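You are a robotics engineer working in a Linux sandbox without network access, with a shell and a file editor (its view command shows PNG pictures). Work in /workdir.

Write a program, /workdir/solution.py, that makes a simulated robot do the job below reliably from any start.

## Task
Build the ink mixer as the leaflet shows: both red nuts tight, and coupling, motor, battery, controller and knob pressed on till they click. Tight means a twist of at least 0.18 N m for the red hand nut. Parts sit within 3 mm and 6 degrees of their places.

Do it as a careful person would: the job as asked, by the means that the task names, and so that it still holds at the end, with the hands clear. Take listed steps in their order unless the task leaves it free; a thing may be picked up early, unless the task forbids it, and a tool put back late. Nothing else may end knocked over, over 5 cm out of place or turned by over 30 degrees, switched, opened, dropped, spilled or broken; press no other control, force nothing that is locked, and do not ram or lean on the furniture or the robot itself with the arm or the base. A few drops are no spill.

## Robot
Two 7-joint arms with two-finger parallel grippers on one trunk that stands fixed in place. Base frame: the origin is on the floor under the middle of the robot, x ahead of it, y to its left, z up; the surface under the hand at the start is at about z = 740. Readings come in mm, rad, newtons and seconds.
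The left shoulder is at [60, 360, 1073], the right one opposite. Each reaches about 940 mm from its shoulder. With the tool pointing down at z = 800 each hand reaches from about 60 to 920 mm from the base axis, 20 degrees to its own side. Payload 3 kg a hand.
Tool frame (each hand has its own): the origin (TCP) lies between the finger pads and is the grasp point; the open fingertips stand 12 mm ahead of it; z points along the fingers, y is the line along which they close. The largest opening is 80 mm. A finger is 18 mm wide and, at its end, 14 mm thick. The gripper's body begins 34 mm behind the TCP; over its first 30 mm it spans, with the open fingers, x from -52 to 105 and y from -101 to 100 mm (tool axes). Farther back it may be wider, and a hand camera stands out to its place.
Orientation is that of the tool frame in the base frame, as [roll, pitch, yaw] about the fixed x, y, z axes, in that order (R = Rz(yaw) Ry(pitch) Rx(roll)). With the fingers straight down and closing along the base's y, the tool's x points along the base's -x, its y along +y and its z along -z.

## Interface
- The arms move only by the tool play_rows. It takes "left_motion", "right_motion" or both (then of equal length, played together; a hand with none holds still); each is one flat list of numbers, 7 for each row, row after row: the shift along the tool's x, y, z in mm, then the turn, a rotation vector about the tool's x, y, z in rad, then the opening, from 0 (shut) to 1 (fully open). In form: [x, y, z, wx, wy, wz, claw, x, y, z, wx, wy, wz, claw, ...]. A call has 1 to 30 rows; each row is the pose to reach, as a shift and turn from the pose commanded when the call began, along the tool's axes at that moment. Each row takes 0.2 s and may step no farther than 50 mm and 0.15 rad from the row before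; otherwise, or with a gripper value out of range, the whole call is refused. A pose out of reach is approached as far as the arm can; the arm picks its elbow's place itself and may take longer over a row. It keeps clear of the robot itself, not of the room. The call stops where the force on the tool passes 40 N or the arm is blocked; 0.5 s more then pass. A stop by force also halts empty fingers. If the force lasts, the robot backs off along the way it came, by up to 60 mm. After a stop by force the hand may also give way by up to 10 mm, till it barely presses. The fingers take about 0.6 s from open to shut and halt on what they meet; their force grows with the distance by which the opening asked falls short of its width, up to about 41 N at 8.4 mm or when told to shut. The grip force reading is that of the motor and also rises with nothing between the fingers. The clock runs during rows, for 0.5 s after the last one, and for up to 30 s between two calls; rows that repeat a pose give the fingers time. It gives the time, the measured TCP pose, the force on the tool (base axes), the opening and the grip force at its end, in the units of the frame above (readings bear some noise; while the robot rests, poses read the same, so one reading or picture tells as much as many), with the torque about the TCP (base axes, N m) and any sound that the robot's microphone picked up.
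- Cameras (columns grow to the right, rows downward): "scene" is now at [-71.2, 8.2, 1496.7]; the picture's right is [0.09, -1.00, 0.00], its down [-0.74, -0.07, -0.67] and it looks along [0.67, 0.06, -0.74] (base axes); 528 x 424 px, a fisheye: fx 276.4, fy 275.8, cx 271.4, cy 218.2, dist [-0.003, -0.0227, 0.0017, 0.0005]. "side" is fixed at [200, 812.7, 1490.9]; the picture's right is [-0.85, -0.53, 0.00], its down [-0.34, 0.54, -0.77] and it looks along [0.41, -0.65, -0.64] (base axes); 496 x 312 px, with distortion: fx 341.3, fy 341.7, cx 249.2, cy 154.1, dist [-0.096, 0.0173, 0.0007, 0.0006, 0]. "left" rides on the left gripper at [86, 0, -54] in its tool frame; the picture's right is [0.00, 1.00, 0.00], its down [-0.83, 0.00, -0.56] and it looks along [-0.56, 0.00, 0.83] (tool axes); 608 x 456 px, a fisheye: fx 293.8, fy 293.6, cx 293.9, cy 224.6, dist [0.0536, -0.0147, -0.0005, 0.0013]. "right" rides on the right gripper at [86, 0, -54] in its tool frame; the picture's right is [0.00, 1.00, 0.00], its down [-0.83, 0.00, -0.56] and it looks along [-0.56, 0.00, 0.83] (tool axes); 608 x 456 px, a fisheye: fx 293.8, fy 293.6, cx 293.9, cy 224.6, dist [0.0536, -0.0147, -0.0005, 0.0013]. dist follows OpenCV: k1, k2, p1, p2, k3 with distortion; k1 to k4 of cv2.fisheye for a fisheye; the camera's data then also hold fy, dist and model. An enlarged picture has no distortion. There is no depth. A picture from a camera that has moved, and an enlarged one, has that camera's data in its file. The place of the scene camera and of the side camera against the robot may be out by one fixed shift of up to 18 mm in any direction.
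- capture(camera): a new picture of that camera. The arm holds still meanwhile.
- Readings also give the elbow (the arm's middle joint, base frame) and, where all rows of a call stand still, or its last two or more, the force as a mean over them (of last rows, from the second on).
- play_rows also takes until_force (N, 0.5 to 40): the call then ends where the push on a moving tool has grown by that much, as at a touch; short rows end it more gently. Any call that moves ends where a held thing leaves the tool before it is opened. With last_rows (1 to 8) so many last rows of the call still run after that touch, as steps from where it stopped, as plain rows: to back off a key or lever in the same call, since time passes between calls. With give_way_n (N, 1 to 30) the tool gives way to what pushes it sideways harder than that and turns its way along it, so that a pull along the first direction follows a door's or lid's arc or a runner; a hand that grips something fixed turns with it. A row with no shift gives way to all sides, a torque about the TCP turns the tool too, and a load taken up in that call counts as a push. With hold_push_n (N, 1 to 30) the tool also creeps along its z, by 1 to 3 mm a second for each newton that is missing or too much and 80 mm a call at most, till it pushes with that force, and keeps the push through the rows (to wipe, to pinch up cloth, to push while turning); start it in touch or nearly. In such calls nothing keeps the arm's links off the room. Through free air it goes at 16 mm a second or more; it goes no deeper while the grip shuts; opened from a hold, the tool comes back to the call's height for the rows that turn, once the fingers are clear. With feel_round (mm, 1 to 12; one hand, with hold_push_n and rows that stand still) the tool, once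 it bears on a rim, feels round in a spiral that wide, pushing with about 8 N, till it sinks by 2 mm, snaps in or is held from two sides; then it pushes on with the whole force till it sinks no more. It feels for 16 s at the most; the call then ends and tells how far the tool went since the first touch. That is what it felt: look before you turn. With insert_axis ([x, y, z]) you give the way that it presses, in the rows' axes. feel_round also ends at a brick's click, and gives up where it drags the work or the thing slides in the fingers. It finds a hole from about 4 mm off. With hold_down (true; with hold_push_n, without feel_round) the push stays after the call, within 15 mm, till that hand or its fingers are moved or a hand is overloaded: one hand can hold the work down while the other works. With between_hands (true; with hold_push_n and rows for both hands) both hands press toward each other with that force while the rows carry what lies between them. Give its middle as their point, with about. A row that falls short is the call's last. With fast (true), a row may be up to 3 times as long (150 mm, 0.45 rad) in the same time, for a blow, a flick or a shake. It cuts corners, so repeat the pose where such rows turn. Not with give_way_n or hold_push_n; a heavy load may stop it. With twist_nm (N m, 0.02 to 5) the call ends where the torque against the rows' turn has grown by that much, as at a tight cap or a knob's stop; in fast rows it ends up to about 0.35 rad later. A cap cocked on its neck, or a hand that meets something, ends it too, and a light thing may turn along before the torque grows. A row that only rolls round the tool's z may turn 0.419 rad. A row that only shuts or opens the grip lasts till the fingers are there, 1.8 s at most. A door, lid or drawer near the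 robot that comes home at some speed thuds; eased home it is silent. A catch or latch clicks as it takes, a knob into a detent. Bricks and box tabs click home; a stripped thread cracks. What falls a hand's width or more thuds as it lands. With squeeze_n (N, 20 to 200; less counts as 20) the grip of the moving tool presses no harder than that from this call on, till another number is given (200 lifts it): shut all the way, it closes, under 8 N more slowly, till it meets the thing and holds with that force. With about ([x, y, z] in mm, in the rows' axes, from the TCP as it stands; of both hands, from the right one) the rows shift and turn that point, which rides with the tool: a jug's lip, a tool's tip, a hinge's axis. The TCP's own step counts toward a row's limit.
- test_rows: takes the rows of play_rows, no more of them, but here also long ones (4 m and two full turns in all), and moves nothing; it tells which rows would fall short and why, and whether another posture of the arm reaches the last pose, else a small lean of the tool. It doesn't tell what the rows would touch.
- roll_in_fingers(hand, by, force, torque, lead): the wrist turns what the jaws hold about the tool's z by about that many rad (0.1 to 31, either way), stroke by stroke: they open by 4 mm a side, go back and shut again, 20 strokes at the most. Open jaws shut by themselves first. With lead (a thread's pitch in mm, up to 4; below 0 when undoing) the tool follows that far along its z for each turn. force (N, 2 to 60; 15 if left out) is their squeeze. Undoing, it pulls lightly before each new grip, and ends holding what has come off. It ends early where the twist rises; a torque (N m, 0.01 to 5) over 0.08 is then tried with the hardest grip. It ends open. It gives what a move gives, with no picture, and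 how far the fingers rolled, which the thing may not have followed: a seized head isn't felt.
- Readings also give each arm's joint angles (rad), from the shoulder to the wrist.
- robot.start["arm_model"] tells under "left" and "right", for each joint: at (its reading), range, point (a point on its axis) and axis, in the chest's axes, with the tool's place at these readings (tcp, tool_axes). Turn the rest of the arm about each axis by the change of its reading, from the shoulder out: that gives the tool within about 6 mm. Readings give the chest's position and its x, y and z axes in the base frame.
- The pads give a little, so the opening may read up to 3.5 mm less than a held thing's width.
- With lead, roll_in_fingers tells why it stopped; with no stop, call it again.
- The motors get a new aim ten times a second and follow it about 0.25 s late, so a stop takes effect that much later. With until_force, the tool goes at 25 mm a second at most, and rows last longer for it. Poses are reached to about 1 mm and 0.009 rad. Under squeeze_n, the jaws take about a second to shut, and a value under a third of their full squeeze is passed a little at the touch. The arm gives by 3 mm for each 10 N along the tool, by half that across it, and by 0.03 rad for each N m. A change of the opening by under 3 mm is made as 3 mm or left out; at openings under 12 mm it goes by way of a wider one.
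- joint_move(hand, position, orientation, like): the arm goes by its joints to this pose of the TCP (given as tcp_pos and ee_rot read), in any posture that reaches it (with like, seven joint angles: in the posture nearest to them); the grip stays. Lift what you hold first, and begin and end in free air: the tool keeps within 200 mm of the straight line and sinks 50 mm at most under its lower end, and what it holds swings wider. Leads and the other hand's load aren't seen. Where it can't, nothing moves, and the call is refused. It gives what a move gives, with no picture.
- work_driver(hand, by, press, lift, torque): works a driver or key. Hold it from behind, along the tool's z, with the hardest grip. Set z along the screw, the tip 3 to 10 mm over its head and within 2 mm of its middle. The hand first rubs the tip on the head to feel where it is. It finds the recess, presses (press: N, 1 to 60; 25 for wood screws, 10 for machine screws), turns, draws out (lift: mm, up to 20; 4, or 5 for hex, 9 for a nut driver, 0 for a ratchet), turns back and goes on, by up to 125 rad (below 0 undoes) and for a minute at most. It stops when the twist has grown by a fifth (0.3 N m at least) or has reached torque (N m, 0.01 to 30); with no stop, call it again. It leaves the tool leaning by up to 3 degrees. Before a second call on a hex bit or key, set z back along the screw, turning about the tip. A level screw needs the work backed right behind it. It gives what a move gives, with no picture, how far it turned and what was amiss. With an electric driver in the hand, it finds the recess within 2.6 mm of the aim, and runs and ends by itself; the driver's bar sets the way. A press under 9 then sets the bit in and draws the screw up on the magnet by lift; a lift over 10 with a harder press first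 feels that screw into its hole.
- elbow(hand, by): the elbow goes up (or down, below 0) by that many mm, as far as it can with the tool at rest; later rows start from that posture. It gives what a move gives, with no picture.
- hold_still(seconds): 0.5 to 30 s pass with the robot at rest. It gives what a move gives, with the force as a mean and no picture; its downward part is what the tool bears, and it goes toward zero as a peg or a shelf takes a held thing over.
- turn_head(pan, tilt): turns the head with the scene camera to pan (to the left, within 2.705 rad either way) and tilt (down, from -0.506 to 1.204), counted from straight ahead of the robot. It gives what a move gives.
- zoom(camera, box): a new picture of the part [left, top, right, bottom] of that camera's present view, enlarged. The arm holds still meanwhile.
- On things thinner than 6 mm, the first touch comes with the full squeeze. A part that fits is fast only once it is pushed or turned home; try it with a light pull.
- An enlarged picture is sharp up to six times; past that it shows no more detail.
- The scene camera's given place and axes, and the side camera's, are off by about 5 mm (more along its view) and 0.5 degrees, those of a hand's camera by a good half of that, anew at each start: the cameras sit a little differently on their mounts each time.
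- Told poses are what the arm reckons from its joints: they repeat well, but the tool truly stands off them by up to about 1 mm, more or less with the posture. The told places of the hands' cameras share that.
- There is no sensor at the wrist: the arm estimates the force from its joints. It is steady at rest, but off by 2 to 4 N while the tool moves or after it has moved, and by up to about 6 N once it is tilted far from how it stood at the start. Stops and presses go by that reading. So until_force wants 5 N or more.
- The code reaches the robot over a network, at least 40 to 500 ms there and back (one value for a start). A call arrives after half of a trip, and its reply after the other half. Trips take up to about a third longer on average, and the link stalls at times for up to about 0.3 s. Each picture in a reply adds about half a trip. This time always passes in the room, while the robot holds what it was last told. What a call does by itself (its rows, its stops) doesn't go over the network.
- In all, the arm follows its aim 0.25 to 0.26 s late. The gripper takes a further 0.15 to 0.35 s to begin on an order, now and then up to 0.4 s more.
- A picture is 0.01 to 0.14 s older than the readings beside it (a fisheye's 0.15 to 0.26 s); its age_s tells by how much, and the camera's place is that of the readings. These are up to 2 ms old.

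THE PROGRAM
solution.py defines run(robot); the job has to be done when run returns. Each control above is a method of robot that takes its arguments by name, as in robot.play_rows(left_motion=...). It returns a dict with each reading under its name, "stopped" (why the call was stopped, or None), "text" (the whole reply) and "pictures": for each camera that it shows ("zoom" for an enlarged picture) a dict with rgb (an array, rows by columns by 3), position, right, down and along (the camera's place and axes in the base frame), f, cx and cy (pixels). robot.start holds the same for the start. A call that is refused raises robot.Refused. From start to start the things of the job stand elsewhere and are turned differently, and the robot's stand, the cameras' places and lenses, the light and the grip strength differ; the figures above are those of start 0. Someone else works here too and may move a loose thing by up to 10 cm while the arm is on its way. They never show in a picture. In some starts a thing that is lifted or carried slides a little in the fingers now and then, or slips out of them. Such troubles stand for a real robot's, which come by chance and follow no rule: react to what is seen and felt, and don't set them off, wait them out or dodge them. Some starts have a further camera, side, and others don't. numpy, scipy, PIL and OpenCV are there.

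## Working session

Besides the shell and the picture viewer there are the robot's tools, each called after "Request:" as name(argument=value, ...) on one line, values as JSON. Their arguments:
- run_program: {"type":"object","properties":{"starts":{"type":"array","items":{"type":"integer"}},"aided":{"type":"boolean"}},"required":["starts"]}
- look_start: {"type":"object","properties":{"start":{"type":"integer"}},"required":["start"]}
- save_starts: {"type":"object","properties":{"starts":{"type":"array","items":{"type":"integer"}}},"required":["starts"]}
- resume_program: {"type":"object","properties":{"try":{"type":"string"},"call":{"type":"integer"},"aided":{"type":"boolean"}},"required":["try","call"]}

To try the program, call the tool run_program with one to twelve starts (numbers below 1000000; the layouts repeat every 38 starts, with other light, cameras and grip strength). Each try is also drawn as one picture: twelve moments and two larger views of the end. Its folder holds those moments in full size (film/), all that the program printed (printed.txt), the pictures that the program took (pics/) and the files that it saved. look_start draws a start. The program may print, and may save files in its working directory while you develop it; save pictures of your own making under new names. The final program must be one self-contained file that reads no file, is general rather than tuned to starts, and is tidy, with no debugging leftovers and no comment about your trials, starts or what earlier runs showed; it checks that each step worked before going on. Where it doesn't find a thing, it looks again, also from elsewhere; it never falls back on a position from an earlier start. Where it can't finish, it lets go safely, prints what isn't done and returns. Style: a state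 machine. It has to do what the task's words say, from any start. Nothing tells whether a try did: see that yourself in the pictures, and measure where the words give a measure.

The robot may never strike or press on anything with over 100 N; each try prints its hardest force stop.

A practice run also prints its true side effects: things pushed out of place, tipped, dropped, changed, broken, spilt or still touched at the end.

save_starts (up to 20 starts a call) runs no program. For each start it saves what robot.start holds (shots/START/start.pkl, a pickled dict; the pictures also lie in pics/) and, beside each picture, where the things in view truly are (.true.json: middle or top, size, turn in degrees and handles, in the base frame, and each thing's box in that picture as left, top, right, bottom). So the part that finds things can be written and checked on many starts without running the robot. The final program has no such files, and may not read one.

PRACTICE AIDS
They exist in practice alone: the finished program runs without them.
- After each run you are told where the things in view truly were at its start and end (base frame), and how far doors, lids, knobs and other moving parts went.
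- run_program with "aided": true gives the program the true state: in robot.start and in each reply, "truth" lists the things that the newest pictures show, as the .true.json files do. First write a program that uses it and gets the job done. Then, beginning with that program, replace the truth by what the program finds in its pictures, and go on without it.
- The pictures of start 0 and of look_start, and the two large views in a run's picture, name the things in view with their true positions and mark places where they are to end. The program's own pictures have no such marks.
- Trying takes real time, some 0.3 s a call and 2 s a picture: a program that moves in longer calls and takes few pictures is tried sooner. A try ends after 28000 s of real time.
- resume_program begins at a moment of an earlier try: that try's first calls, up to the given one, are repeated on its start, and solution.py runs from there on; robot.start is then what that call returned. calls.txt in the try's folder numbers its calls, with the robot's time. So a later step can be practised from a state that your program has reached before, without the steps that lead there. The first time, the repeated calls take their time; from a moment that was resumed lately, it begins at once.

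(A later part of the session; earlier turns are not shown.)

View /tmp/m.png

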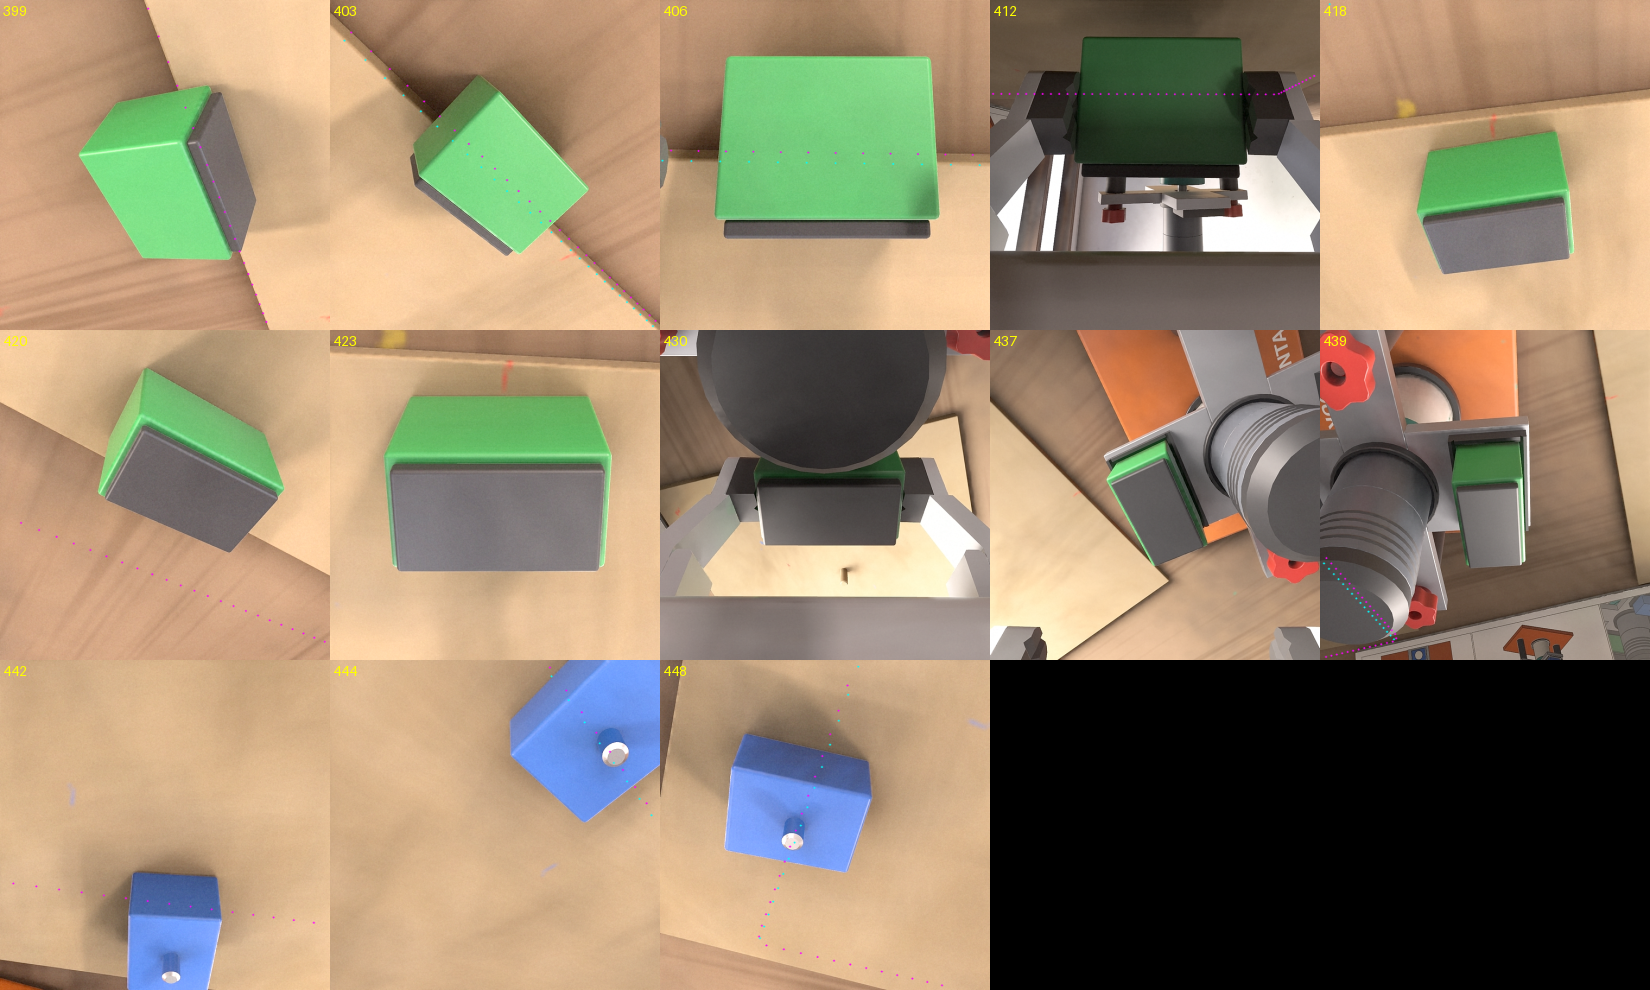

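```bash
cd /workdir && ls src dev && wc -l src/* && cat src/00_head.py src/10_shapes.py src/15_parts.py
```

```text
dev:
b5.py
b6.py
bk.sh
dims.py
dims2.py
dims3.py
drops.py
e1.py
e2.py
e20.py
e3.py
ed.py
hook.py
lg.sh
m1.py
m10.py
m11.py
m12.py
m2.py
m3.py
m4.py
m5.py
m6.py
m7.py
m8.py
m9.py
mem1.py
mk.sh
nut1.py
prof2.py
r5.py
rec.py
sum.py
surv_all.py
tools.py
truth.py
v1.py
viz.py
x1.py
x2.py
x3.py
x4.py
x5.py
xlib.py

src:
00_head.py
10_shapes.py
15_parts.py
20_vision.py
25_bench.py
30_arm.py
40_plan.py
45_scout.py
50_job.py
   111 src/00_head.py
   210 src/10_shapes.py
   150 src/15_parts.py
   346 src/20_vision.py
   258 src/25_bench.py
   242 src/30_arm.py
   245 src/40_plan.py
    95 src/45_scout.py
   412 src/50_job.py
  2069 total
"""Builds the ink mixer as its leaflet shows.

Every part is found by fitting its edges to pictures of the hand cameras. A part that lies
tipped or out of reach is first stood on a free spot of the table. It is then carried over its
place, measured in the fingers, set in by feel and checked in a new picture.
Lengths are in mm, angles in rad and poses 4 x 4 matrices in the base frame.
"""
import re
from collections import Counter
from functools import cached_property
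from itertools import product

import cv2
import numpy as np
from scipy.ndimage import grey_dilation
from scipy.spatial import cKDTree
from scipy.spatial.transform import Rotation

TABLE = 740.0
BOARD = 748.0
UP = np.array([0.0, 0.0, 1.0])


# ------------------------------------------------------------------ poses

def pose(position=(0, 0, 0), rotation=None):
    result = np.eye(4)
    result[:3, 3] = position
    if rotation is not None:
        result[:3, :3] = rotation
    return result


def turn(axis, angle):
    return pose(rotation=Rotation.from_euler(axis, angle).as_matrix())


def shift(x=0.0, y=0.0, z=0.0):
    return pose((x, y, z))


def rotation_of(vector):
    return cv2.Rodrigues(np.asarray(vector, float))[0]


def vector_of(rotation):
    return Rotation.from_matrix(rotation[..., :3, :3]).as_rotvec()


def inverse(frame):
    return np.linalg.inv(frame)


def place(frame, points):
    """Points given in a frame, as seen from outside it."""
    return points @ frame[:3, :3].T + frame[:3, 3]


def local(frame, points):
    """Points as seen from a frame."""
    return (points - frame[:3, 3]) @ frame[:3, :3]


def dot(a, b):
    return np.einsum("...i,...i->...", a, b)


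def length(vectors):
    return np.sqrt(dot(vectors, vectors))


def unit(vectors):
    return vectors / (length(vectors)[..., None] + 1e-12)


def gaps(points, others):
    """How far each point is from the nearest of some others, seen from above."""
    return cKDTree(others[:, :2]).query(points[:, :2])[0]


def wrap(angle, period=2 * np.pi):
    return (angle + period / 2) % period - period / 2


def heading(vector):
    return np.arctan2(vector[..., 1], vector[..., 0])


def lean(frame):
    """The angle between a frame's z axis and the vertical."""
    return np.arccos(np.clip(frame[..., 2, 2], -1, 1))


def swing(a, b):
    """The smallest rotation that takes direction a to direction b."""
    axis = np.cross(a, b)
    if length(axis) < 1e-9:
        axis = np.cross(a, (1.0, 0.0, 0.0) if abs(a[0]) < 0.9 else (0.0, 1.0, 0.0))
    return rotation_of(unit(axis) * np.arccos(np.clip(dot(a, b), -1, 1)))


def upright(frame, pivot):
    """A frame turned about a pivot till its z axis is vertical."""
    return nudged(frame, np.r_[0, 0, 0, vector_of(swing(frame[:3, 2], UP))], pivot)


def nudged(frame, step, pivot):
    """A frame shifted by step[:3] and turned by step[3:] about a pivot."""
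    rotation = rotation_of(step[3:])
    return pose(pivot + step[:3] - rotation @ pivot, rotation) @ frame


# ------------------------------------------------------------------ shapes

def spiral(count):
    """Directions spread evenly over the sphere."""
    z, angle = (np.arange(count) + 0.5) * 2 / count - 1, np.arange(count) * 2.39996
    return np.c_[np.sqrt(1 - z * z) * np.cos(angle), np.sqrt(1 - z * z) * np.sin(angle), z]


SIGHTS = spiral(300)


class Solid:
    """An upright prism: round for one size, square-cornered for two, with a like hole.

    lobes is (count, depth) for a wavy outline. Edges are rounded by bevel.
    """

    def __init__(self, size, z, hole=None, at=(0, 0), bevel=0.5, lobes=None, seen=True):
        self.round = np.isscalar(size)
        self.half = np.array(size, float) / 2
        self.hole = None if hole is None else np.array(hole, float) / 2
        self.low, self.high = z
        self.at = np.array(at, float)
        self.bevel, self.lobes, self.seen = bevel, lobes, seen

    def outline(self, half, lobes, spacing):
        """Points round a cross-section, with their outward normals."""
        if self.round:
            count, depth = lobes or (0, 0)
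            steps = max(16, int(2 * np.pi * half / spacing))
            angle = (np.arange(steps) + 0.5) * 2 * np.pi / steps
            radius = half - depth * (1 - np.cos(count * angle)) / 2
            normal = angle + np.arctan(depth * count * np.sin(count * angle) / 2 / radius)
            return (radius[:, None] * np.c_[np.cos(angle), np.sin(angle)],
                    np.c_[np.cos(normal), np.sin(normal)])
        points, normals = [], []
        for axis in (0, 1):
            steps = max(2, int(2 * half[1 - axis] / spacing))
            along = (np.arange(steps) + 0.5) * 2 / steps - 1
            for side in (-1, 1):
                normal = side * np.eye(2)[axis]
                points.append((normal + np.outer(along, np.eye(2)[1 - axis])) * half)
                normals.append(np.tile(normal, (steps, 1)))
        return np.vstack(points), np.vstack(normals)

    def creases(self, spacing):
        """Rows of a point on an edge, the normals of its two faces and its rounding."""
        rows = []
        for half, lobes, out in ((self.half, self.lobes, 1), (self.hole, None, -1)):
            if half is None:
                continue
            points, normals = self.outline(half, lobes, spacing)
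            for z, face in ((self.low, -1), (self.high, 1)):
                rows += [(*(p + self.at), z, *(out * n), 0, 0, 0, face, self.bevel)
                         for p, n in zip(points, normals)]
        if not self.round:
            rows += [(*(self.at + self.half * (x, y)), z, x, 0, 0, 0, y, 0, self.bevel)
                     for z in self.heights(spacing) for x in (-1, 1) for y in (-1, 1)]
        return rows

    def flanks(self, spacing):
        """Rows of a point on the axis and a signed radius: a round wall's two contours."""
        if not self.round or self.lobes:
            return []
        return [(*self.at, z, side * self.half) for z in self.heights(spacing) for side in (-1, 1)]

    def heights(self, spacing):
        steps = max(1, int((self.high - self.low) / spacing))
        return self.low + (np.arange(steps) + 0.5) * (self.high - self.low) / steps

    def sideways(self, flat, half):
        if self.round:
            return np.hypot(flat[..., 0], flat[..., 1]) - half
        x, y = np.abs(flat[..., 0]) - half[0], np.abs(flat[..., 1]) - half[1]
        return np.where((x > 0) & (y > 0), np.hypot(x, y), np.maximum(x, y))

    def distance(self, points):
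        """How far points are outside the solid; negative inside."""
        flat = points[..., :2] - self.at
        side = self.sideways(flat, self.half)
        if self.hole is not None:
            side = np.maximum(side, -self.sideways(flat, self.hole))
        end = np.maximum(self.low - points[..., 2], points[..., 2] - self.high)
        return np.where((side > 0) & (end > 0), np.hypot(side, end), np.maximum(side, end))

    def skin(self, spacing):
        """Points all over the solid's surface."""
        half = self.half * np.ones(2)
        spans = [(-half[0], half[0]), (-half[1], half[1]), (self.low, self.high)]
        grid = np.meshgrid(*[np.linspace(a, b, 2 + int((b - a) / spacing)) for a, b in spans])
        points = np.stack(grid, -1).reshape(-1, 3) + (*self.at, 0)
        return points[np.abs(self.distance(points) + 0.3 * spacing * self.round) <= 0.5 * spacing]

    def hides(self, points, eye, grow):
        """Whether the solid, grown by some mm, stands between each point and the eye."""
        start = points - (*self.at, 0)
        ray = eye - points + 1e-9
        first, last = np.zeros(len(points)), np.ones(len(points))
        slabs = [(2, self.low - grow, self.high + grow)]
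        if self.round:
            radius = self.half + grow - (self.lobes[1] if self.lobes else 0)
            square = dot(ray[:, :2], ray[:, :2])
            middle = -dot(start[:, :2], ray[:, :2]) / square
            span = middle ** 2 - (dot(start[:, :2], start[:, :2]) - radius ** 2) / square
            span = np.sign(span) * np.sqrt(np.abs(span))
            first, last = np.maximum(first, middle - span), np.minimum(last, middle + span)
        else:
            slabs += [(axis, -self.half[axis] - grow, self.half[axis] + grow) for axis in (0, 1)]
        for axis, low, high in slabs:
            a, b = (low - start[:, axis]) / ray[:, axis], (high - start[:, axis]) / ray[:, axis]
            first, last = np.maximum(first, np.minimum(a, b)), np.minimum(last, np.maximum(a, b))
        hidden = first < last
        if self.hole is not None:
            walls = [self.sideways(start + ray * t[:, None], self.hole - grow) for t in (first, last)]
            hidden &= np.maximum(*walls) > 0
        return hidden


class Shape:
    """A rigid thing made of solids, with sample points along its edges.

    mouths are the rims of drilled holes, as (x, y, z, diameter).
    """

    def __init__(self, *solids, mouths=(), spacing=1.5):
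        self.solids, self.spacing = solids, spacing
        seen = [solid for solid in solids if solid.seen]
        creases = []
        for solid in seen:
            rows = np.array(solid.creases(spacing))
            point, a, b = rows[:, :3], 0.1 * rows[:, 3:6], 0.1 * rows[:, 6:9]
            beside_a, beside_b, across = (
                sum((other.distance(point + step) < 0 for other in solids if other is not solid), np.zeros(len(rows))) > 0
                for step in (a - b, b - a, a + b))
            creases.append(rows[np.where(across, ~(beside_a & beside_b), ~(beside_a | beside_b))])
        for x, y, z, diameter in mouths:
            points, normals = Solid(diameter, (0, z)).outline(diameter / 2, None, spacing)
            creases.append([(*(p + (x, y)), z, *-n, 0, 0, 0, 1, 0.5) for p, n in zip(points, normals)])
        self.creases = np.vstack(creases)
        self.flanks = np.array([row for solid in seen for row in solid.flanks(spacing)]).reshape(-1, 4)
        self.points = np.array([(*(p + solid.at), z) for solid in solids
                                for p in solid.outline(solid.half, None, 5.0)[0]
                                for z in np.linspace(solid.low, solid.high, 2 + int((solid.high - solid.low) / 9))])
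        self.centre = (self.points.min(0) + self.points.max(0)) / 2
        self.radius = length(self.points - self.centre).max()
        random = np.random.default_rng(0).uniform(self.points.min(0), self.points.max(0), (4000, 3))
        self.inside = random[np.argsort(self.distance(random).clip(-2), kind="stable")[:12]]

    @cached_property
    def skin(self):
        return np.vstack([solid.skin(1.4) for solid in self.solids])

    @cached_property
    def sketches(self):
        """For each of the SIGHTS, a few edge points with their directions."""
        sketches = []
        for sight in SIGHTS:
            points, along, contour = self.edges(self.centre + (250 + self.radius) * sight)
            total = np.cumsum(length(np.cross(along, sight)) * np.where(contour, 1, 0.5))
            sketches.append(np.c_[points, along][np.searchsorted(total, (np.arange(48) + 0.5) / 48 * total[-1])])
        return np.array(sketches, np.float32)

    def distance(self, points):
        return np.min([solid.distance(points) for solid in self.solids], axis=0)

    def hides(self, points, eye, grow):
        return np.any([solid.hides(points, eye, grow) for solid in self.solids], axis=0)

    def edges(self, eye):
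        """The edges seen from an eye: points, directions and whether each bounds a surface."""
        corner, a, b, bevel = np.split(self.creases, (3, 6, 9), axis=1)
        sight = unit(eye - corner)
        faces_a, faces_b = dot(a, sight) > 0, dot(b, sight) > 0
        along, contour = np.cross(a, b), faces_a != faces_b
        out = unit(np.cross(along, sight))
        out = np.where(contour[:, None], out * np.sign(dot(out, a + b))[:, None], (a + b) * np.sqrt(0.5))
        front = faces_a | faces_b
        axis, radius = self.flanks[:, :3], self.flanks[:, 3:]
        away = length((eye - axis)[:, :2])[:, None] + 1e-9
        toward = (eye - axis) * (1, 1, 0) / away
        near = np.minimum(np.abs(radius) / away, 1)
        flank = axis + np.abs(radius) * near * toward + radius * np.sqrt(1 - near ** 2) * np.cross(UP, toward)
        points = np.vstack([(corner + bevel * (out - a - b))[front], flank])
        along = np.vstack([along[front], np.tile(UP, (len(flank), 1))])
        contour = np.r_[contour[front], np.ones(len(flank), bool)]
        free = ~self.hides(points + 0.3 * unit(eye - points), eye, -0.55)
        return points[free], along[free], contour[free]



class Group:
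    """Several (shape, frame) that move as one, as a shape in the first one's frame."""

    spacing = 2.5

    def __init__(self, members):
        self.members = [(shape, inverse(members[0][1]) @ frame) for shape, frame in members]
        self.centre, self.radius = members[0][0].centre, members[0][0].radius

    def edges(self, eye):
        edges = []
        for shape, frame in self.members:
            points, along, contour = shape.edges(local(frame, eye))
            points, free = place(frame, points), np.ones(len(points), bool)
            for other, there in self.members:
                if there is not frame:
                    free &= ~other.hides(local(there, points + 0.5 * unit(eye - points)), local(there, eye), -0.55)
            edges.append((points[free], along[free] @ frame[:3, :3].T, contour[free]))
        return [np.concatenate(column) for column in zip(*edges)]


# ------------------------------------------------------------------ the parts

class Kind:
    """A kind of part.

    tint is its colour against grey as log(r / g), log(g / b); None for a mirror.
    period is the turn about its axis that leaves it the same (0: any turn).
    rests are the ways in which it can lie, as (tilt, turn about its axis) in degrees.
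    """

    def __init__(self, shape, tint, period=0, rests=((0, 0), (90, 0), (180, 0))):
        self.shape, self.period, self.rests = shape, np.radians(period), rests
        self.reversible = (180, 0) not in rests and (90, 0) in rests
        self.tint = None if tint is None else np.array(tint, np.float32)

    @cached_property
    def righting(self):
        """The lean from which it surely falls back on its foot."""
        foot = self.shape.points[self.shape.points[:, 2] < 0.1, :2]
        return min(0.62 * np.arctan2(np.abs(foot).max(0).min(), self.shape.centre[2]), 0.5)

    def spun(self, axis, angle):
        """A turn about its middle."""
        return shift(*self.shape.centre) @ turn(axis, angle) @ shift(*-self.shape.centre)

    def angle(self, frames, other):
        """By how much poses are turned against another one, symmetry apart."""
        along = frames[..., :3, 2] @ other[:3, 2]
        tilt = np.arccos(np.clip(np.abs(along) if self.reversible else along, -1, 1))
        spin = wrap(heading(frames[..., :3, 0] @ other[:3, :3]), self.period) if self.period > 1.1 else 0
        return np.hypot(tilt, spin)

    def stances(self, rests, step):
        """Poses on the level z = 0 round the origin, whose points lie about a step apart."""
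        shape, stances = self.shape, []
        for tilt, spin in rests:
            frame = turn("x", np.radians(tilt)) @ turn("z", np.radians(spin)) @ shift(*-shape.centre)
            points = place(frame, shape.points)
            period = 2 * np.pi if tilt % 180 else self.period
            count = max(1, int(np.ceil(period * 0.8 * length(points[:, :2]).max() / step)))
            stances += [shift(z=-points[:, 2].min()) @ turn("z", period * k / count) @ frame for k in range(count)]
        return np.array(stances)


POST, HUB, LEAD = 75.0, -10.0, 1.25
GREY = (0.0, 0.0)
LEVEL = ((0, 0),)
BOX = ((0, 0), (90, 0), (90, 90), (180, 0))
KINDS = dict(
    board=Kind(Shape(Solid((340, 300), (0, 8)), spacing=8), (0.12, 0.24), 180, LEVEL),
    pegs=Kind(Shape(Solid(8, (8, 24), at=(-5.5, 25)), Solid(8, (8, 24), at=(-5.5, 100))), None),
    stand=Kind(Shape(Solid((210, 150), (0, 14), bevel=2.6), Solid(67.6, (14, 21.5), hole=57.1, at=(HUB, 0), bevel=0.2),
                     *[Solid(size, z, at=(x, 0), bevel=0.2) for x in (-POST, POST)
                       for size, z in ((9.9, (14, 109.7)), (8, (109.7, 121)), (6, (121, 123)))], spacing=3),
               (0.66, 0.51), 360, LEVEL),
    beaker=Kind(Shape(Solid(56, (1.3, 70), hole=50), Solid(53, (0, 4), seen=False), spacing=2.5), (0.02, 0.04)),
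    paddle=Kind(Shape(Solid((45.4, 3.6), (0, 26)), Solid((3.6, 45.4), (0, 26)), Solid(11.9, (19.5, 115.1), bevel=0.3),
                      mouths=((0, 0, 116.3, 8.7),), spacing=2), None, 90, ((0, 0), (97, 45), (101, 0))),
    lid=Kind(Shape(Solid(58, (6.1, 15.9), hole=14.6), Solid(48, (0, 6.1), hole=14.6), spacing=2), (-1.08, 0.0)),
    spacer=Kind(Shape(Solid(23.8, (0, 88), hole=10.5), spacing=2), (0.03, 0.0), 0, ((0, 0), (90, 0))),
    bridge=Kind(Shape(Solid((186, 32), (0, 10)), Solid((62, 152), (0, 10), at=(HUB, 0)),
                      Solid(55.2, (10, 15.5), hole=49.2, at=(HUB, 0)),
                      Solid((57, 37), (10, 17), hole=(51.2, 31.2), at=(HUB, 56)),
                      Solid((47, 37), (10, 17), hole=(41.2, 31.2), at=(HUB, -56)),
                      mouths=((-POST, 0, 10, 10.4), (POST, 0, 10, 10.4), (HUB, 0, 10, 18.4)), spacing=3),
                (-0.01, -0.07), 360, LEVEL),
    bush=Kind(Shape(Solid(27.7, (7.9, 17), hole=13), Solid(17.8, (0, 7.9), hole=13)), (0.3, 0.9), 0, ((0, 0), (60, 0), (180, 0))),
    nut=Kind(Shape(Solid(29.7, (6.1, 18), hole=8.5, lobes=(6, 2.7)), Solid(20, (0, 6.1), hole=8.5)), (1.08, 0.02), 60),
    coupling=Kind(Shape(Solid(24, (0, 12), hole=12.5), Solid(23.8, (12, 19), lobes=(6, 1.8))), (0.14, 1.17), 60),
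    motor=Kind(Shape(Solid(48, (0, 32), hole=32.4, bevel=1), Solid(46, (32, 79), seen=False), Solid(38, (79, 84)),
                     *[Solid(48, z) for z in ((32, 50.1), (50.3, 55.4), (55.6, 60.7), (60.9, 66), (66.2, 79))], spacing=2.5),
               (-0.05, -0.1)),
    battery=Kind(Shape(Solid((50, 30), (0, 36), bevel=1), Solid((46, 26), (36, 40), bevel=1), spacing=2), (-0.78, 0.53), 180, BOX),
    controller=Kind(Shape(Solid((40, 30), (0, 22), bevel=1), Solid(6.5, (22, 30.6), bevel=1.5)), (-0.43, -0.61), 180, BOX),
    knob=Kind(Shape(Solid(24, (0, 11.2), hole=6.4), Solid(23.8, (11.2, 17.8))), GREY),
)


class Grip:
    """An upright line in a part, from z[0] to z[1], on both sides of which the pads may press.

    turns are the closing directions in degrees from the part's y axis.
    """

    def __init__(self, width, z, turns=range(0, 360, 15), at=(0, 0)):
        self.width, self.z, self.turns, self.at = width, z, np.radians(turns), at


ALONG_X, ALONG_Y = (90, 270), (0, 180)
GRIPS = dict(
    beaker=[Grip(56, (0, 70))],
    paddle=[Grip(12, (32, 114))],
    lid=[Grip(58, (6, 16))],
    spacer=[Grip(24, (0, 88))],
    bridge=[Grip(62, (0, 10), ALONG_X, (HUB, y)) for y in (-30, 30)] + [Grip(32, (0, 10), ALONG_Y, (36, 0))],
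    bush=[Grip(28, (8, 17))],
    nut=[Grip(28, (6, 18), range(0, 360, 60))],
    coupling=[Grip(24, (0, 19))],
    motor=[Grip(48, (0, 79))],
    battery=[Grip(50, (0, 36), ALONG_X), Grip(30, (0, 36), ALONG_Y)],
    controller=[Grip(40, (0, 22), ALONG_X), Grip(30, (0, 22), ALONG_Y)],
    knob=[Grip(24, (0, 18))],
)


class Step:
    """A step of the leaflet: a part and its seat in the stand's frame.

    The part first meets its guide and ends in its socket. It is then left, screwed or pressed.
    drop is how far above its seat it may be let go. fast tells that it clicked or is tight,
    and shaken that it may have popped off since.
    """

    def __init__(self, name, seat, guide, socket=None, finish="leave", drop=0.0):
        self.name, self.seat, self.finish, self.drop = name, np.array(seat, float), finish, drop
        self.guide, self.socket = guide, socket or guide
        self.part, self.fast, self.shaken = Thing(name), False, False


def leaflet():
    return [Step("beaker", (HUB, 0, 14), "stand"),
            Step("paddle", (HUB, 0, 18), "beaker"),
            Step("lid", (HUB, 0, 78), "paddle", "beaker"),
            *[Step("spacer", (x, 0, 14), "stand") for x in (-POST, POST)],
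            Step("bridge", (0, 0, 102), "stand"),
            Step("bush", (HUB, 0, 104), "paddle", "bridge", drop=5),
            *[Step("nut", (x, 0, 112), "stand", finish="screw") for x in (-POST, POST)],
            Step("coupling", (HUB, 0, 122), "paddle", finish="press"),
            Step("motor", (HUB, 0, 112), "bridge", finish="press"),
            Step("battery", (HUB, 56, 112), "bridge", finish="press"),
            Step("controller", (HUB, -56, 112), "bridge", finish="press"),
            Step("knob", (HUB, -56, 134.5), "controller", finish="press")]


FINGER = Shape(Solid((18, 15), (-7, 12), at=(0, 7.5)), Solid((19, 15), (-15, -5), at=(0, 14.5)),
               Solid((21, 15), (-34, -14), at=(0, 19.5)), spacing=4)
PALM = Shape(Solid((42, 204), (-104, -34)), spacing=8)
FINGER_SKIN = np.vstack([solid.skin(5) for solid in FINGER.solids])
HAND_SKIN = np.vstack([Solid((42, 204), (-50, -34)).skin(7), Solid((42, 204), (-104, -60)).skin(16),
                       Solid((28, 34), (-100, -43), at=(-41, 0)).skin(8), Solid((48, 36), (-100, -43), at=(84, 0)).skin(8),
                       Solid((40, 34), (-104, -62), at=(40, 0)).skin(12),
                       Solid(104, (-170, -104)).skin(18), Solid(150, (-290, -170)).skin(30)])


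def hand_skin(opening):
    """Points on the hand and the wrist, in the tool's frame."""
    finger = FINGER_SKIN + (0, opening / 2, 0)
    return np.vstack([HAND_SKIN, finger, finger * (1, -1, 1)])
```

```bash
cd /workdir && cat src/20_vision.py
```

```text
# ------------------------------------------------------------------ pictures and fitting

class Camera:
    """What is learnt about a camera: its true place against its told one, and how it shows grey."""

    def __init__(self):
        self.mount, self.grey = np.eye(4), np.zeros(2, np.float32)


class Picture:
    """One picture. blinds are the (shape, frame) of the hand's parts in it."""

    PAD = 60

    def __init__(self, data, camera, blinds=()):
        self.rgb = np.asarray(data["rgb"])
        axes = np.column_stack([data["right"], data["down"], data["along"]])
        self.told = pose(data["position"], Rotation.from_matrix(axes).as_matrix())
        self.camera, self.blinds = camera, list(blinds)
        self.focal = np.array([data["f"], data.get("fy", data["f"])], float)
        self.middle = np.array([data["cx"], data["cy"]], float)
        self.fisheye = np.array(data["dist"][:4], np.float32) if data.get("model") == "fisheye" else None
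        self.levels, self.votes = {}, {}

    @property
    def frame(self):
        return self.told @ self.camera.mount

    @property
    def eye(self):
        return self.frame[:3, 3]

    def bend(self, angle):
        if self.fisheye is None:
            return np.tan(np.minimum(angle, 1.5))
        return angle * (1 + angle ** 2 * np.polyval(self.fisheye[::-1], angle ** 2))

    def pixels(self, points):
        frame, focal, middle = (each.astype(np.result_type(points, np.float32)) for each in (self.frame, self.focal, self.middle))
        x, y, z = (frame[:3, :3].T @ (points.reshape(-1, 3).T - frame[:3, 3:])).reshape(3, *points.shape[:-1])
        off = np.sqrt(x * x + y * y) + 1e-9
        stretch = self.bend(np.arctan2(off, z)) / off
        return np.stack([middle[0] + focal[0] * stretch * x, middle[1] + focal[1] * stretch * y], -1)

    def rays(self, pixels):
        flat = (np.asarray(pixels, float) - self.middle) / self.focal
        angles = np.linspace(0, 1.45, 600)
        angle = np.interp(length(flat), self.bend(angles), angles)[..., None]
        return np.concatenate([unit(flat) * np.sin(angle), np.cos(angle)], -1) @ self.frame[:3, :3].T

    def on_level(self, pixels, z):
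        rays = self.rays(pixels)
        return self.eye + rays * (z - self.eye[2]) / np.minimum(rays[..., 2:], -1e-3)

    def scale(self, point):
        """Pixels for each mm at a point."""
        return self.focal[0] / length(point - self.eye)

    def frames(self, pixels, margin=4):
        inside = ((pixels > margin) & (pixels < np.array(self.rgb.shape[1::-1]) - 1 - margin)).all(-1)
        return inside if self.fisheye is None else inside & (length(pixels - self.middle) < 1.08 * self.focal[0])

    def shows(self, points, others=()):
        """Which points lie in the picture and behind neither a hand nor one of the others."""
        shown = self.frames(self.pixels(points))
        middle, eye = points.mean(0), self.eye
        spread = length(points - middle).max()
        for (shape, frame), grow in [(b, 1.5) for b in self.blinds] + [(o, -0.3) for o in others]:
            centre = place(frame, shape.centre)
            nearest = eye + (middle - eye) * np.clip(dot(centre - eye, middle - eye) / dot(middle - eye, middle - eye), 0, 1)
            if length(centre - nearest) < shape.radius + spread:
                shown &= ~shape.hides(local(frame, points), local(frame, eye), grow)
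        return shown

    def slopes(self, blur):
        """The colour gradients along columns and rows, scaled to the height of a step."""
        image = np.log(cv2.GaussianBlur(self.rgb.astype(np.float32), (0, 0), blur) + 40) * (0.5 + blur)
        return [cv2.Sobel(image, cv2.CV_32F, x, 1 - x, scale=0.125) for x in (1, 0)]

    def strength(self, pixels, across, blur):
        """How strong an edge runs through each pixel, square to the direction across."""
        blur, where, unity = half_octave(blur), pixels.astype(np.float32), np.float32(2 ** 13)
        if blur not in self.levels:
            self.levels[blur] = [(unity * slope).astype(np.int16) for slope in self.slopes(blur)]
        x, y = (cv2.remap(s, where, None, cv2.INTER_LINEAR, borderMode=cv2.BORDER_REPLICATE) / unity for s in self.levels[blur])
        c, s = across[..., :1].astype(np.float32), across[..., 1:].astype(np.float32)
        return np.maximum(length(c * x + s * y) - length(c * y - s * x), 0)

    @cached_property
    def clear(self):
        """A mask of the pixels that show the room."""
        rows, columns = self.rgb.shape[:2]
        pixels = np.mgrid[2:columns:4, 2:rows:4].T
        points = self.eye + 200 * self.rays(pixels.reshape(-1, 2))
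        return cv2.resize(self.shows(points).reshape(pixels.shape[:2]).astype(np.uint8), (columns, rows)) > 0

    @cached_property
    def ratios(self):
        logs = np.log(cv2.GaussianBlur(self.rgb.astype(np.float32), (0, 0), 1.0) + 5)
        return logs[..., :2] - logs[..., 1:]

    def likeness(self, tint, pixels=None):
        """How well pixels bear a tint, paled by glare or not, from 0 to 1."""
        tints = (self.ratios if pixels is None else sample(self.ratios, pixels)) - self.camera.grey
        depth = np.clip(dot(tints, tint) / (tint @ tint + 1e-9), 0.6, 1.5)
        return np.exp(-0.5 * (length(tints - depth[..., None] * tint) / (0.08 + 0.1 * length(tint) * depth)) ** 2)

    def say(self, points):
        """How much the picture counts at some points, by their nearness."""
        return np.clip((self.scale(points) - 0.45) / 0.4, 0, 1)

    def ballot(self, image):
        """Values from 0 to 1 as votes for or against, with a blank margin and none where the room is hidden."""
        return np.pad(((image - 0.4) * 100).astype(np.int8) * self.clear, self.PAD)

    def edge_votes(self, spread):
        """For eight directions, whether an edge runs that way within some pixels of each pixel."""
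        if spread not in self.votes:
            x, y = self.slopes(half_octave(spread / 2.5))
            xx, xy, yy = dot(x, x), dot(x, y), dot(y, y)
            disc = cv2.getStructuringElement(cv2.MORPH_ELLIPSE, (2 * int(spread * 0.6) + 1,) * 2)
            layers = []
            for angle in np.arange(8) * np.pi / 8:
                along = np.float32(np.cos(2 * angle)) * (xx - yy) / 2 + np.float32(np.sin(2 * angle)) * xy
                step = np.maximum(np.sqrt(np.abs((xx + yy) / 2 - along)) - 1.5 * np.sqrt(np.abs((xx + yy) / 2 + along)), 0) ** 2
                layers.append(self.ballot(cv2.GaussianBlur(cv2.dilate(step / (step + 0.05 ** 2), disc), (0, 0), spread / 2.5)))
            self.votes[spread] = np.array(layers)
        return self.votes[spread]


def half_octave(blur):
    return 2 ** (round(2 * np.log2(max(blur, 1))) / 2)


def sample(image, pixels):
    return cv2.remap(image, pixels.reshape(1, -1, 2).astype(np.float32), None, cv2.INTER_LINEAR)[0]


class Trace:
    """A shape's edge points in one picture, and the picture's edges within reach of each."""

    FAINT = 0.022

    def __init__(self, picture, shape, frame, reach, others):
        points, along, contour = shape.edges(local(frame, picture.eye))
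        points, along = place(frame, points), along @ frame[:3, :3].T
        across = np.cross(along, unit(points - picture.eye))
        keep = picture.shows(points, others) & (length(across) > 0.25)
        self.picture, self.points, self.across = picture, points[keep], unit(across[keep])
        self.extent = length(across[keep]) * shape.spacing
        self.contour = contour[keep]
        if len(self.points):
            self.search(along[keep], reach)

    def search(self, along, reach):
        picture = self.picture
        pixels = picture.pixels(self.points)
        normal = unit((picture.pixels(self.points + along) - pixels)[:, ::-1] * (1, -1))
        scale = dot(picture.pixels(self.points + self.across) - pixels, normal)
        normal, scale = normal * np.sign(scale)[:, None], np.abs(scale)
        self.grain = 1 / np.median(scale)
        span = max(reach / self.grain, 3)
        blur = max(1.0, span / 14)
        offsets = np.linspace(-span, span, 2 * int(span / (0.7 * blur)) + 3)
        line = pixels[:, None] + normal[:, None] * offsets[:, None]
        profile = picture.strength(line, normal[:, None], blur)
        before, here, after = profile[:, :-2], profile[:, 1:-1], profile[:, 2:]
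        peak = (here > before) & (here >= after)
        exact = 0.5 * (after - before) / np.maximum(2 * here - before - after, 1e-9)
        self.offsets = (offsets[1:-1] + np.where(peak, exact, 0) * (offsets[1] - offsets[0])) / scale[:, None]
        self.heights = np.where(peak, here ** 2 / (here ** 2 + self.FAINT ** 2), 0) * (0.5 + 0.5 * here / (here.max(1, keepdims=True) + 1e-9))

    def match(self, moved, width):
        """Where the edges pull points that have moved across by some mm, and how surely."""
        width = max(width, 0.8 * self.grain)
        pull = self.heights * np.exp(-0.5 * ((self.offsets - moved[:, None]) / width) ** 2)
        return dot(pull, self.offsets) / (pull.sum(1) + 1e-9), pull.max(1)


class Fit:
    """A pose, the share of its edges that the pictures bear out, and the evidence in mm of edge."""

    def __init__(self, frame, share=0.0, evidence=-np.inf, extent=0.0):
        self.frame, self.share, self.evidence, self.extent = frame, share, evidence, extent
        self.colour, self.views = 0.6, 0.0

    @property
    def score(self):
        return self.share * (0.6 + 0.4 * self.colour) * self.views / (self.views + 0.6)


FREE = (30, 30, 30, 0.6, 0.6, 0.6)
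FLAT = (30, 30, 4, 0.002, 0.002, 0.6)
ON_TABLE = (30, 30, 0.3, 0.001, 0.001, 0.6)


def settle(traces, levers, reach, trust, stiffness, gone, damping):
    """The step that lays traces on the pictures' edges, against a spring already stretched by gone."""
    step = np.zeros(len(gone))
    for width in reach * np.array([0.6, 0.5, 0.4, 0.3, 0.25, 0.2, 0.2]):
        system, pull = stiffness + damping, damping @ step - stiffness @ gone
        for trace, lever in zip(traces, levers):
            aim, sure = trace.match(lever @ step, width)
            weight = trust * sure * trace.extent * np.where(trace.contour, 1, 0.4) / max(width, trace.grain) ** 2
            system, pull = system + (lever.T * weight) @ lever, pull + lever.T @ (weight * aim)
        step = np.linalg.solve(system, pull)
    return step


def fit(shape, frame, pictures, reaches=(4, 1.5, 0.8), freedom=FREE, others=(), axes=np.eye(3)):
    """Moves a shape till its edges lie on those of the pictures.

    reaches are the search widths of the rounds; freedom is how far the pose may be off,
    along and about the axes.
    """
    stiffness = np.kron(np.eye(2), axes) / np.array(freedom, float) ** 2 @ np.kron(np.eye(2), axes.T)
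    gone = np.zeros(6)
    for reach in reaches:
        traces = [t for t in (Trace(p, shape, frame, reach, others) for p in pictures) if len(t.points)]
        if not traces:
            return Fit(frame)
        pivot = place(frame, shape.centre)
        levers = [np.c_[t.across, np.cross(t.points - pivot, t.across)] for t in traces]
        damping = np.diag(np.r_[np.ones(3) * 0.05, np.ones(3) * shape.radius ** 2] / reach ** 2)
        step = settle(traces, levers, reach, 0.2, stiffness, gone, damping)
        frame, gone = nudged(frame, step, pivot), gone + step
    sure = np.concatenate([t.match(lever @ step, 0.4)[1] for t, lever in zip(traces, levers)])
    extent = np.concatenate([t.extent * np.where(t.contour, 1, 0.5) for t in traces])
    return Fit(frame, dot(sure, extent) / extent.sum(), dot(sure - 0.4, extent), extent.sum())


def calibrate(things, pictures, reaches):
    """Fits the cameras' mounts together with the poses of some (shape, frame) that stand on the table."""
    cameras, frames = list(dict.fromkeys(p.camera for p in pictures)), [frame for _, frame in things]
    stiffness = np.diag(1 / np.array(ON_TABLE * len(things) + (3, 3, 3, 0.006, 0.006, 0.006) * len(cameras)) ** 2)
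    gone = np.zeros(len(stiffness))
    for reach in reaches:
        traces, levers = [], []
        pivots = [place(frame, shape.centre) for (shape, _), frame in zip(things, frames)]
        for index, picture in product(range(len(things)), pictures):
            trace = Trace(picture, things[index][0], frames[index], reach, ())
            if len(trace.points):
                lever = np.zeros((len(trace.points), len(things) + len(cameras), 6))
                lever[:, index] = np.c_[trace.across, np.cross(trace.points - pivots[index], trace.across)]
                across, points = trace.across @ picture.frame[:3, :3], local(picture.frame, trace.points)
                lever[:, len(things) + cameras.index(picture.camera)] = -np.c_[across, np.cross(points, across)]
                traces.append(trace)
                levers.append(lever.reshape(len(lever), -1))
        step = settle(traces, levers, reach, 0.03, stiffness, gone, np.zeros_like(stiffness))
        gone, steps = gone + step, step.reshape(-1, 6)
        frames = [nudged(*each) for each in zip(frames, steps, pivots)]
        for camera, change in zip(cameras, steps[len(things):]):
            camera.mount = camera.mount @ pose(change[:3], rotation_of(change[3:]))
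    return frames


def poll(kind, frames, offsets, picture, spread, votes, voters):
    """Adds to votes what a picture says of each pose at each offset, and to voters how much of a say it has."""
    shape, pad = kind.shape, picture.PAD
    centres = frames[:, :3, :3] @ shape.centre + frames[:, :3, 3]
    middles, weights = picture.pixels(centres), picture.say(centres)
    chosen = np.flatnonzero(picture.frames(middles, -0.5 * shape.radius) & (weights > 0))
    if not len(chosen):
        return
    layers = picture.edge_votes(int(np.clip(2 ** round(np.log2(spread * np.median(picture.scale(centres[chosen])))), 2, 16)))
    if kind.tint is not None:
        layers = np.concatenate([layers, picture.ballot(picture.likeness(kind.tint))[None]])
    rows, columns = layers.shape[1:]
    clear = np.pad(picture.clear, pad)
    for some in np.array_split(chosen, 1 + len(chosen) * len(offsets) // 6000):
        turned, origins = frames[some, :3, :3].transpose(0, 2, 1), frames[some, None, :3, 3]
        sketch = shape.sketches[((turned @ (picture.eye - centres[some])[..., None])[..., 0] @ SIGHTS.T).argmax(1)]
        points = sketch[..., :3] @ turned + origins
        pixels = picture.pixels(points)
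        layer = np.rint(heading(picture.pixels(points + sketch[..., 3:] @ turned) - pixels) * 8 / np.pi).astype(int) % 8
        if kind.tint is not None:
            pixels = np.concatenate([pixels, picture.pixels(shape.inside.astype(np.float32) @ turned + origins)], 1)
            layer = np.c_[layer, np.full((len(some), len(shape.inside)), 8)]
        x, y = np.moveaxis(np.rint(pixels + pad).clip(0, (columns - 1, rows - 1)).astype(int), -1, 0)
        drift = picture.pixels(centres[some, None] + np.eye(3)) - middles[some, None]
        moves = (np.rint(offsets @ drift) @ (1, columns)).astype(np.intp)
        places = ((layer * rows + y) * columns + x)[:, :, None] + moves[:, None]
        votes[some] += layers.take(places, mode="clip").sum(1, dtype=np.int16) * (weights[some, None] / 100 / x.shape[1])
        voters[some] += clear[y, x].mean(1) * weights[some]


def tinted_spots(kind, spots, pictures):
    """The spots near which most pictures show the kind's tint."""
    votes = np.zeros(len(spots))
    for picture in pictures:
        near = cv2.dilate(cv2.blur(picture.likeness(kind.tint) * picture.clear, (5, 5)), np.ones((41, 41)))
        points = spots + 10 * UP
        votes += (sample(near, picture.pixels(points)) - 0.4) * picture.shows(points) * picture.say(points)
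    return spots[votes > 0]


def search(kind, stances, spots, step, pictures):
    """Tries the stances on a grid of 6 x 6 steps round each spot. Gives poses, the likeliest first."""
    frames = np.repeat(stances[None].astype(np.float32), len(spots), 0)
    frames[..., :3, 3] += spots[:, None]
    frames = frames.reshape(-1, 4, 4)
    offsets = (np.mgrid[:6, :6, :1].reshape(3, -1).T - (2.5, 2.5, 0)) * step
    votes, voters = np.zeros((len(frames), len(offsets)), np.float32), np.full(len(frames), 0.7)
    for picture in pictures:
        poll(kind, frames, offsets, picture, 0.7 * step, votes, voters)
    frames[:, :3, 3] += offsets[votes.argmax(1)]
    return frames[np.argsort(-votes.max(1) / voters)[:20000]].astype(float)


def middles(kind, frames):
    return frames[..., :3, :3] @ kind.shape.centre + frames[..., :3, 3]


def places(kind, frames, count, apart):
    """Groups poses round the first few of them that lie some mm apart."""
    groups = []
    while len(frames) and len(groups) < count:
        near = length((middles(kind, frames) - middles(kind, frames[0]))[:, :2]) < apart
        groups.append(frames[near])
        frames = frames[~near]
    return groups


def appraise(kind, frame, pictures, others=(), **options):
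    """Fits a pose and scores it by its edges, its colour and how well it is seen."""
    pictures = [p for p in pictures if p.say(middles(kind, frame)) > 0.2]
    result = fit(kind.shape, frame, pictures, others=others, **options)
    if kind.reversible and result.frame[2, 2] < 0:
        result.frame = result.frame @ kind.spun("x", np.pi)
    if result.extent:
        inside = place(result.frame, kind.shape.inside)
        shown = np.array([p.shows(inside, others) * p.say(inside) for p in pictures])
        result.views = shown.mean(1).sum()
        if kind.tint is not None:
            result.colour = (shown * [p.likeness(kind.tint, p.pixels(inside)) for p in pictures]).sum() / (shown.sum() + 1)
    return result


def identify(kind, frames, count, pictures, others=(), **options):
    """Fits the first few differently turned poses of one place, the best first."""
    fits = []
    while len(frames) and len(fits) < count:
        fits.append(appraise(kind, frames[0], pictures, others, **options))
        frames = frames[kind.angle(frames, frames[0]) > 0.6]
    return sorted(fits, key=lambda each: -each.evidence)
```

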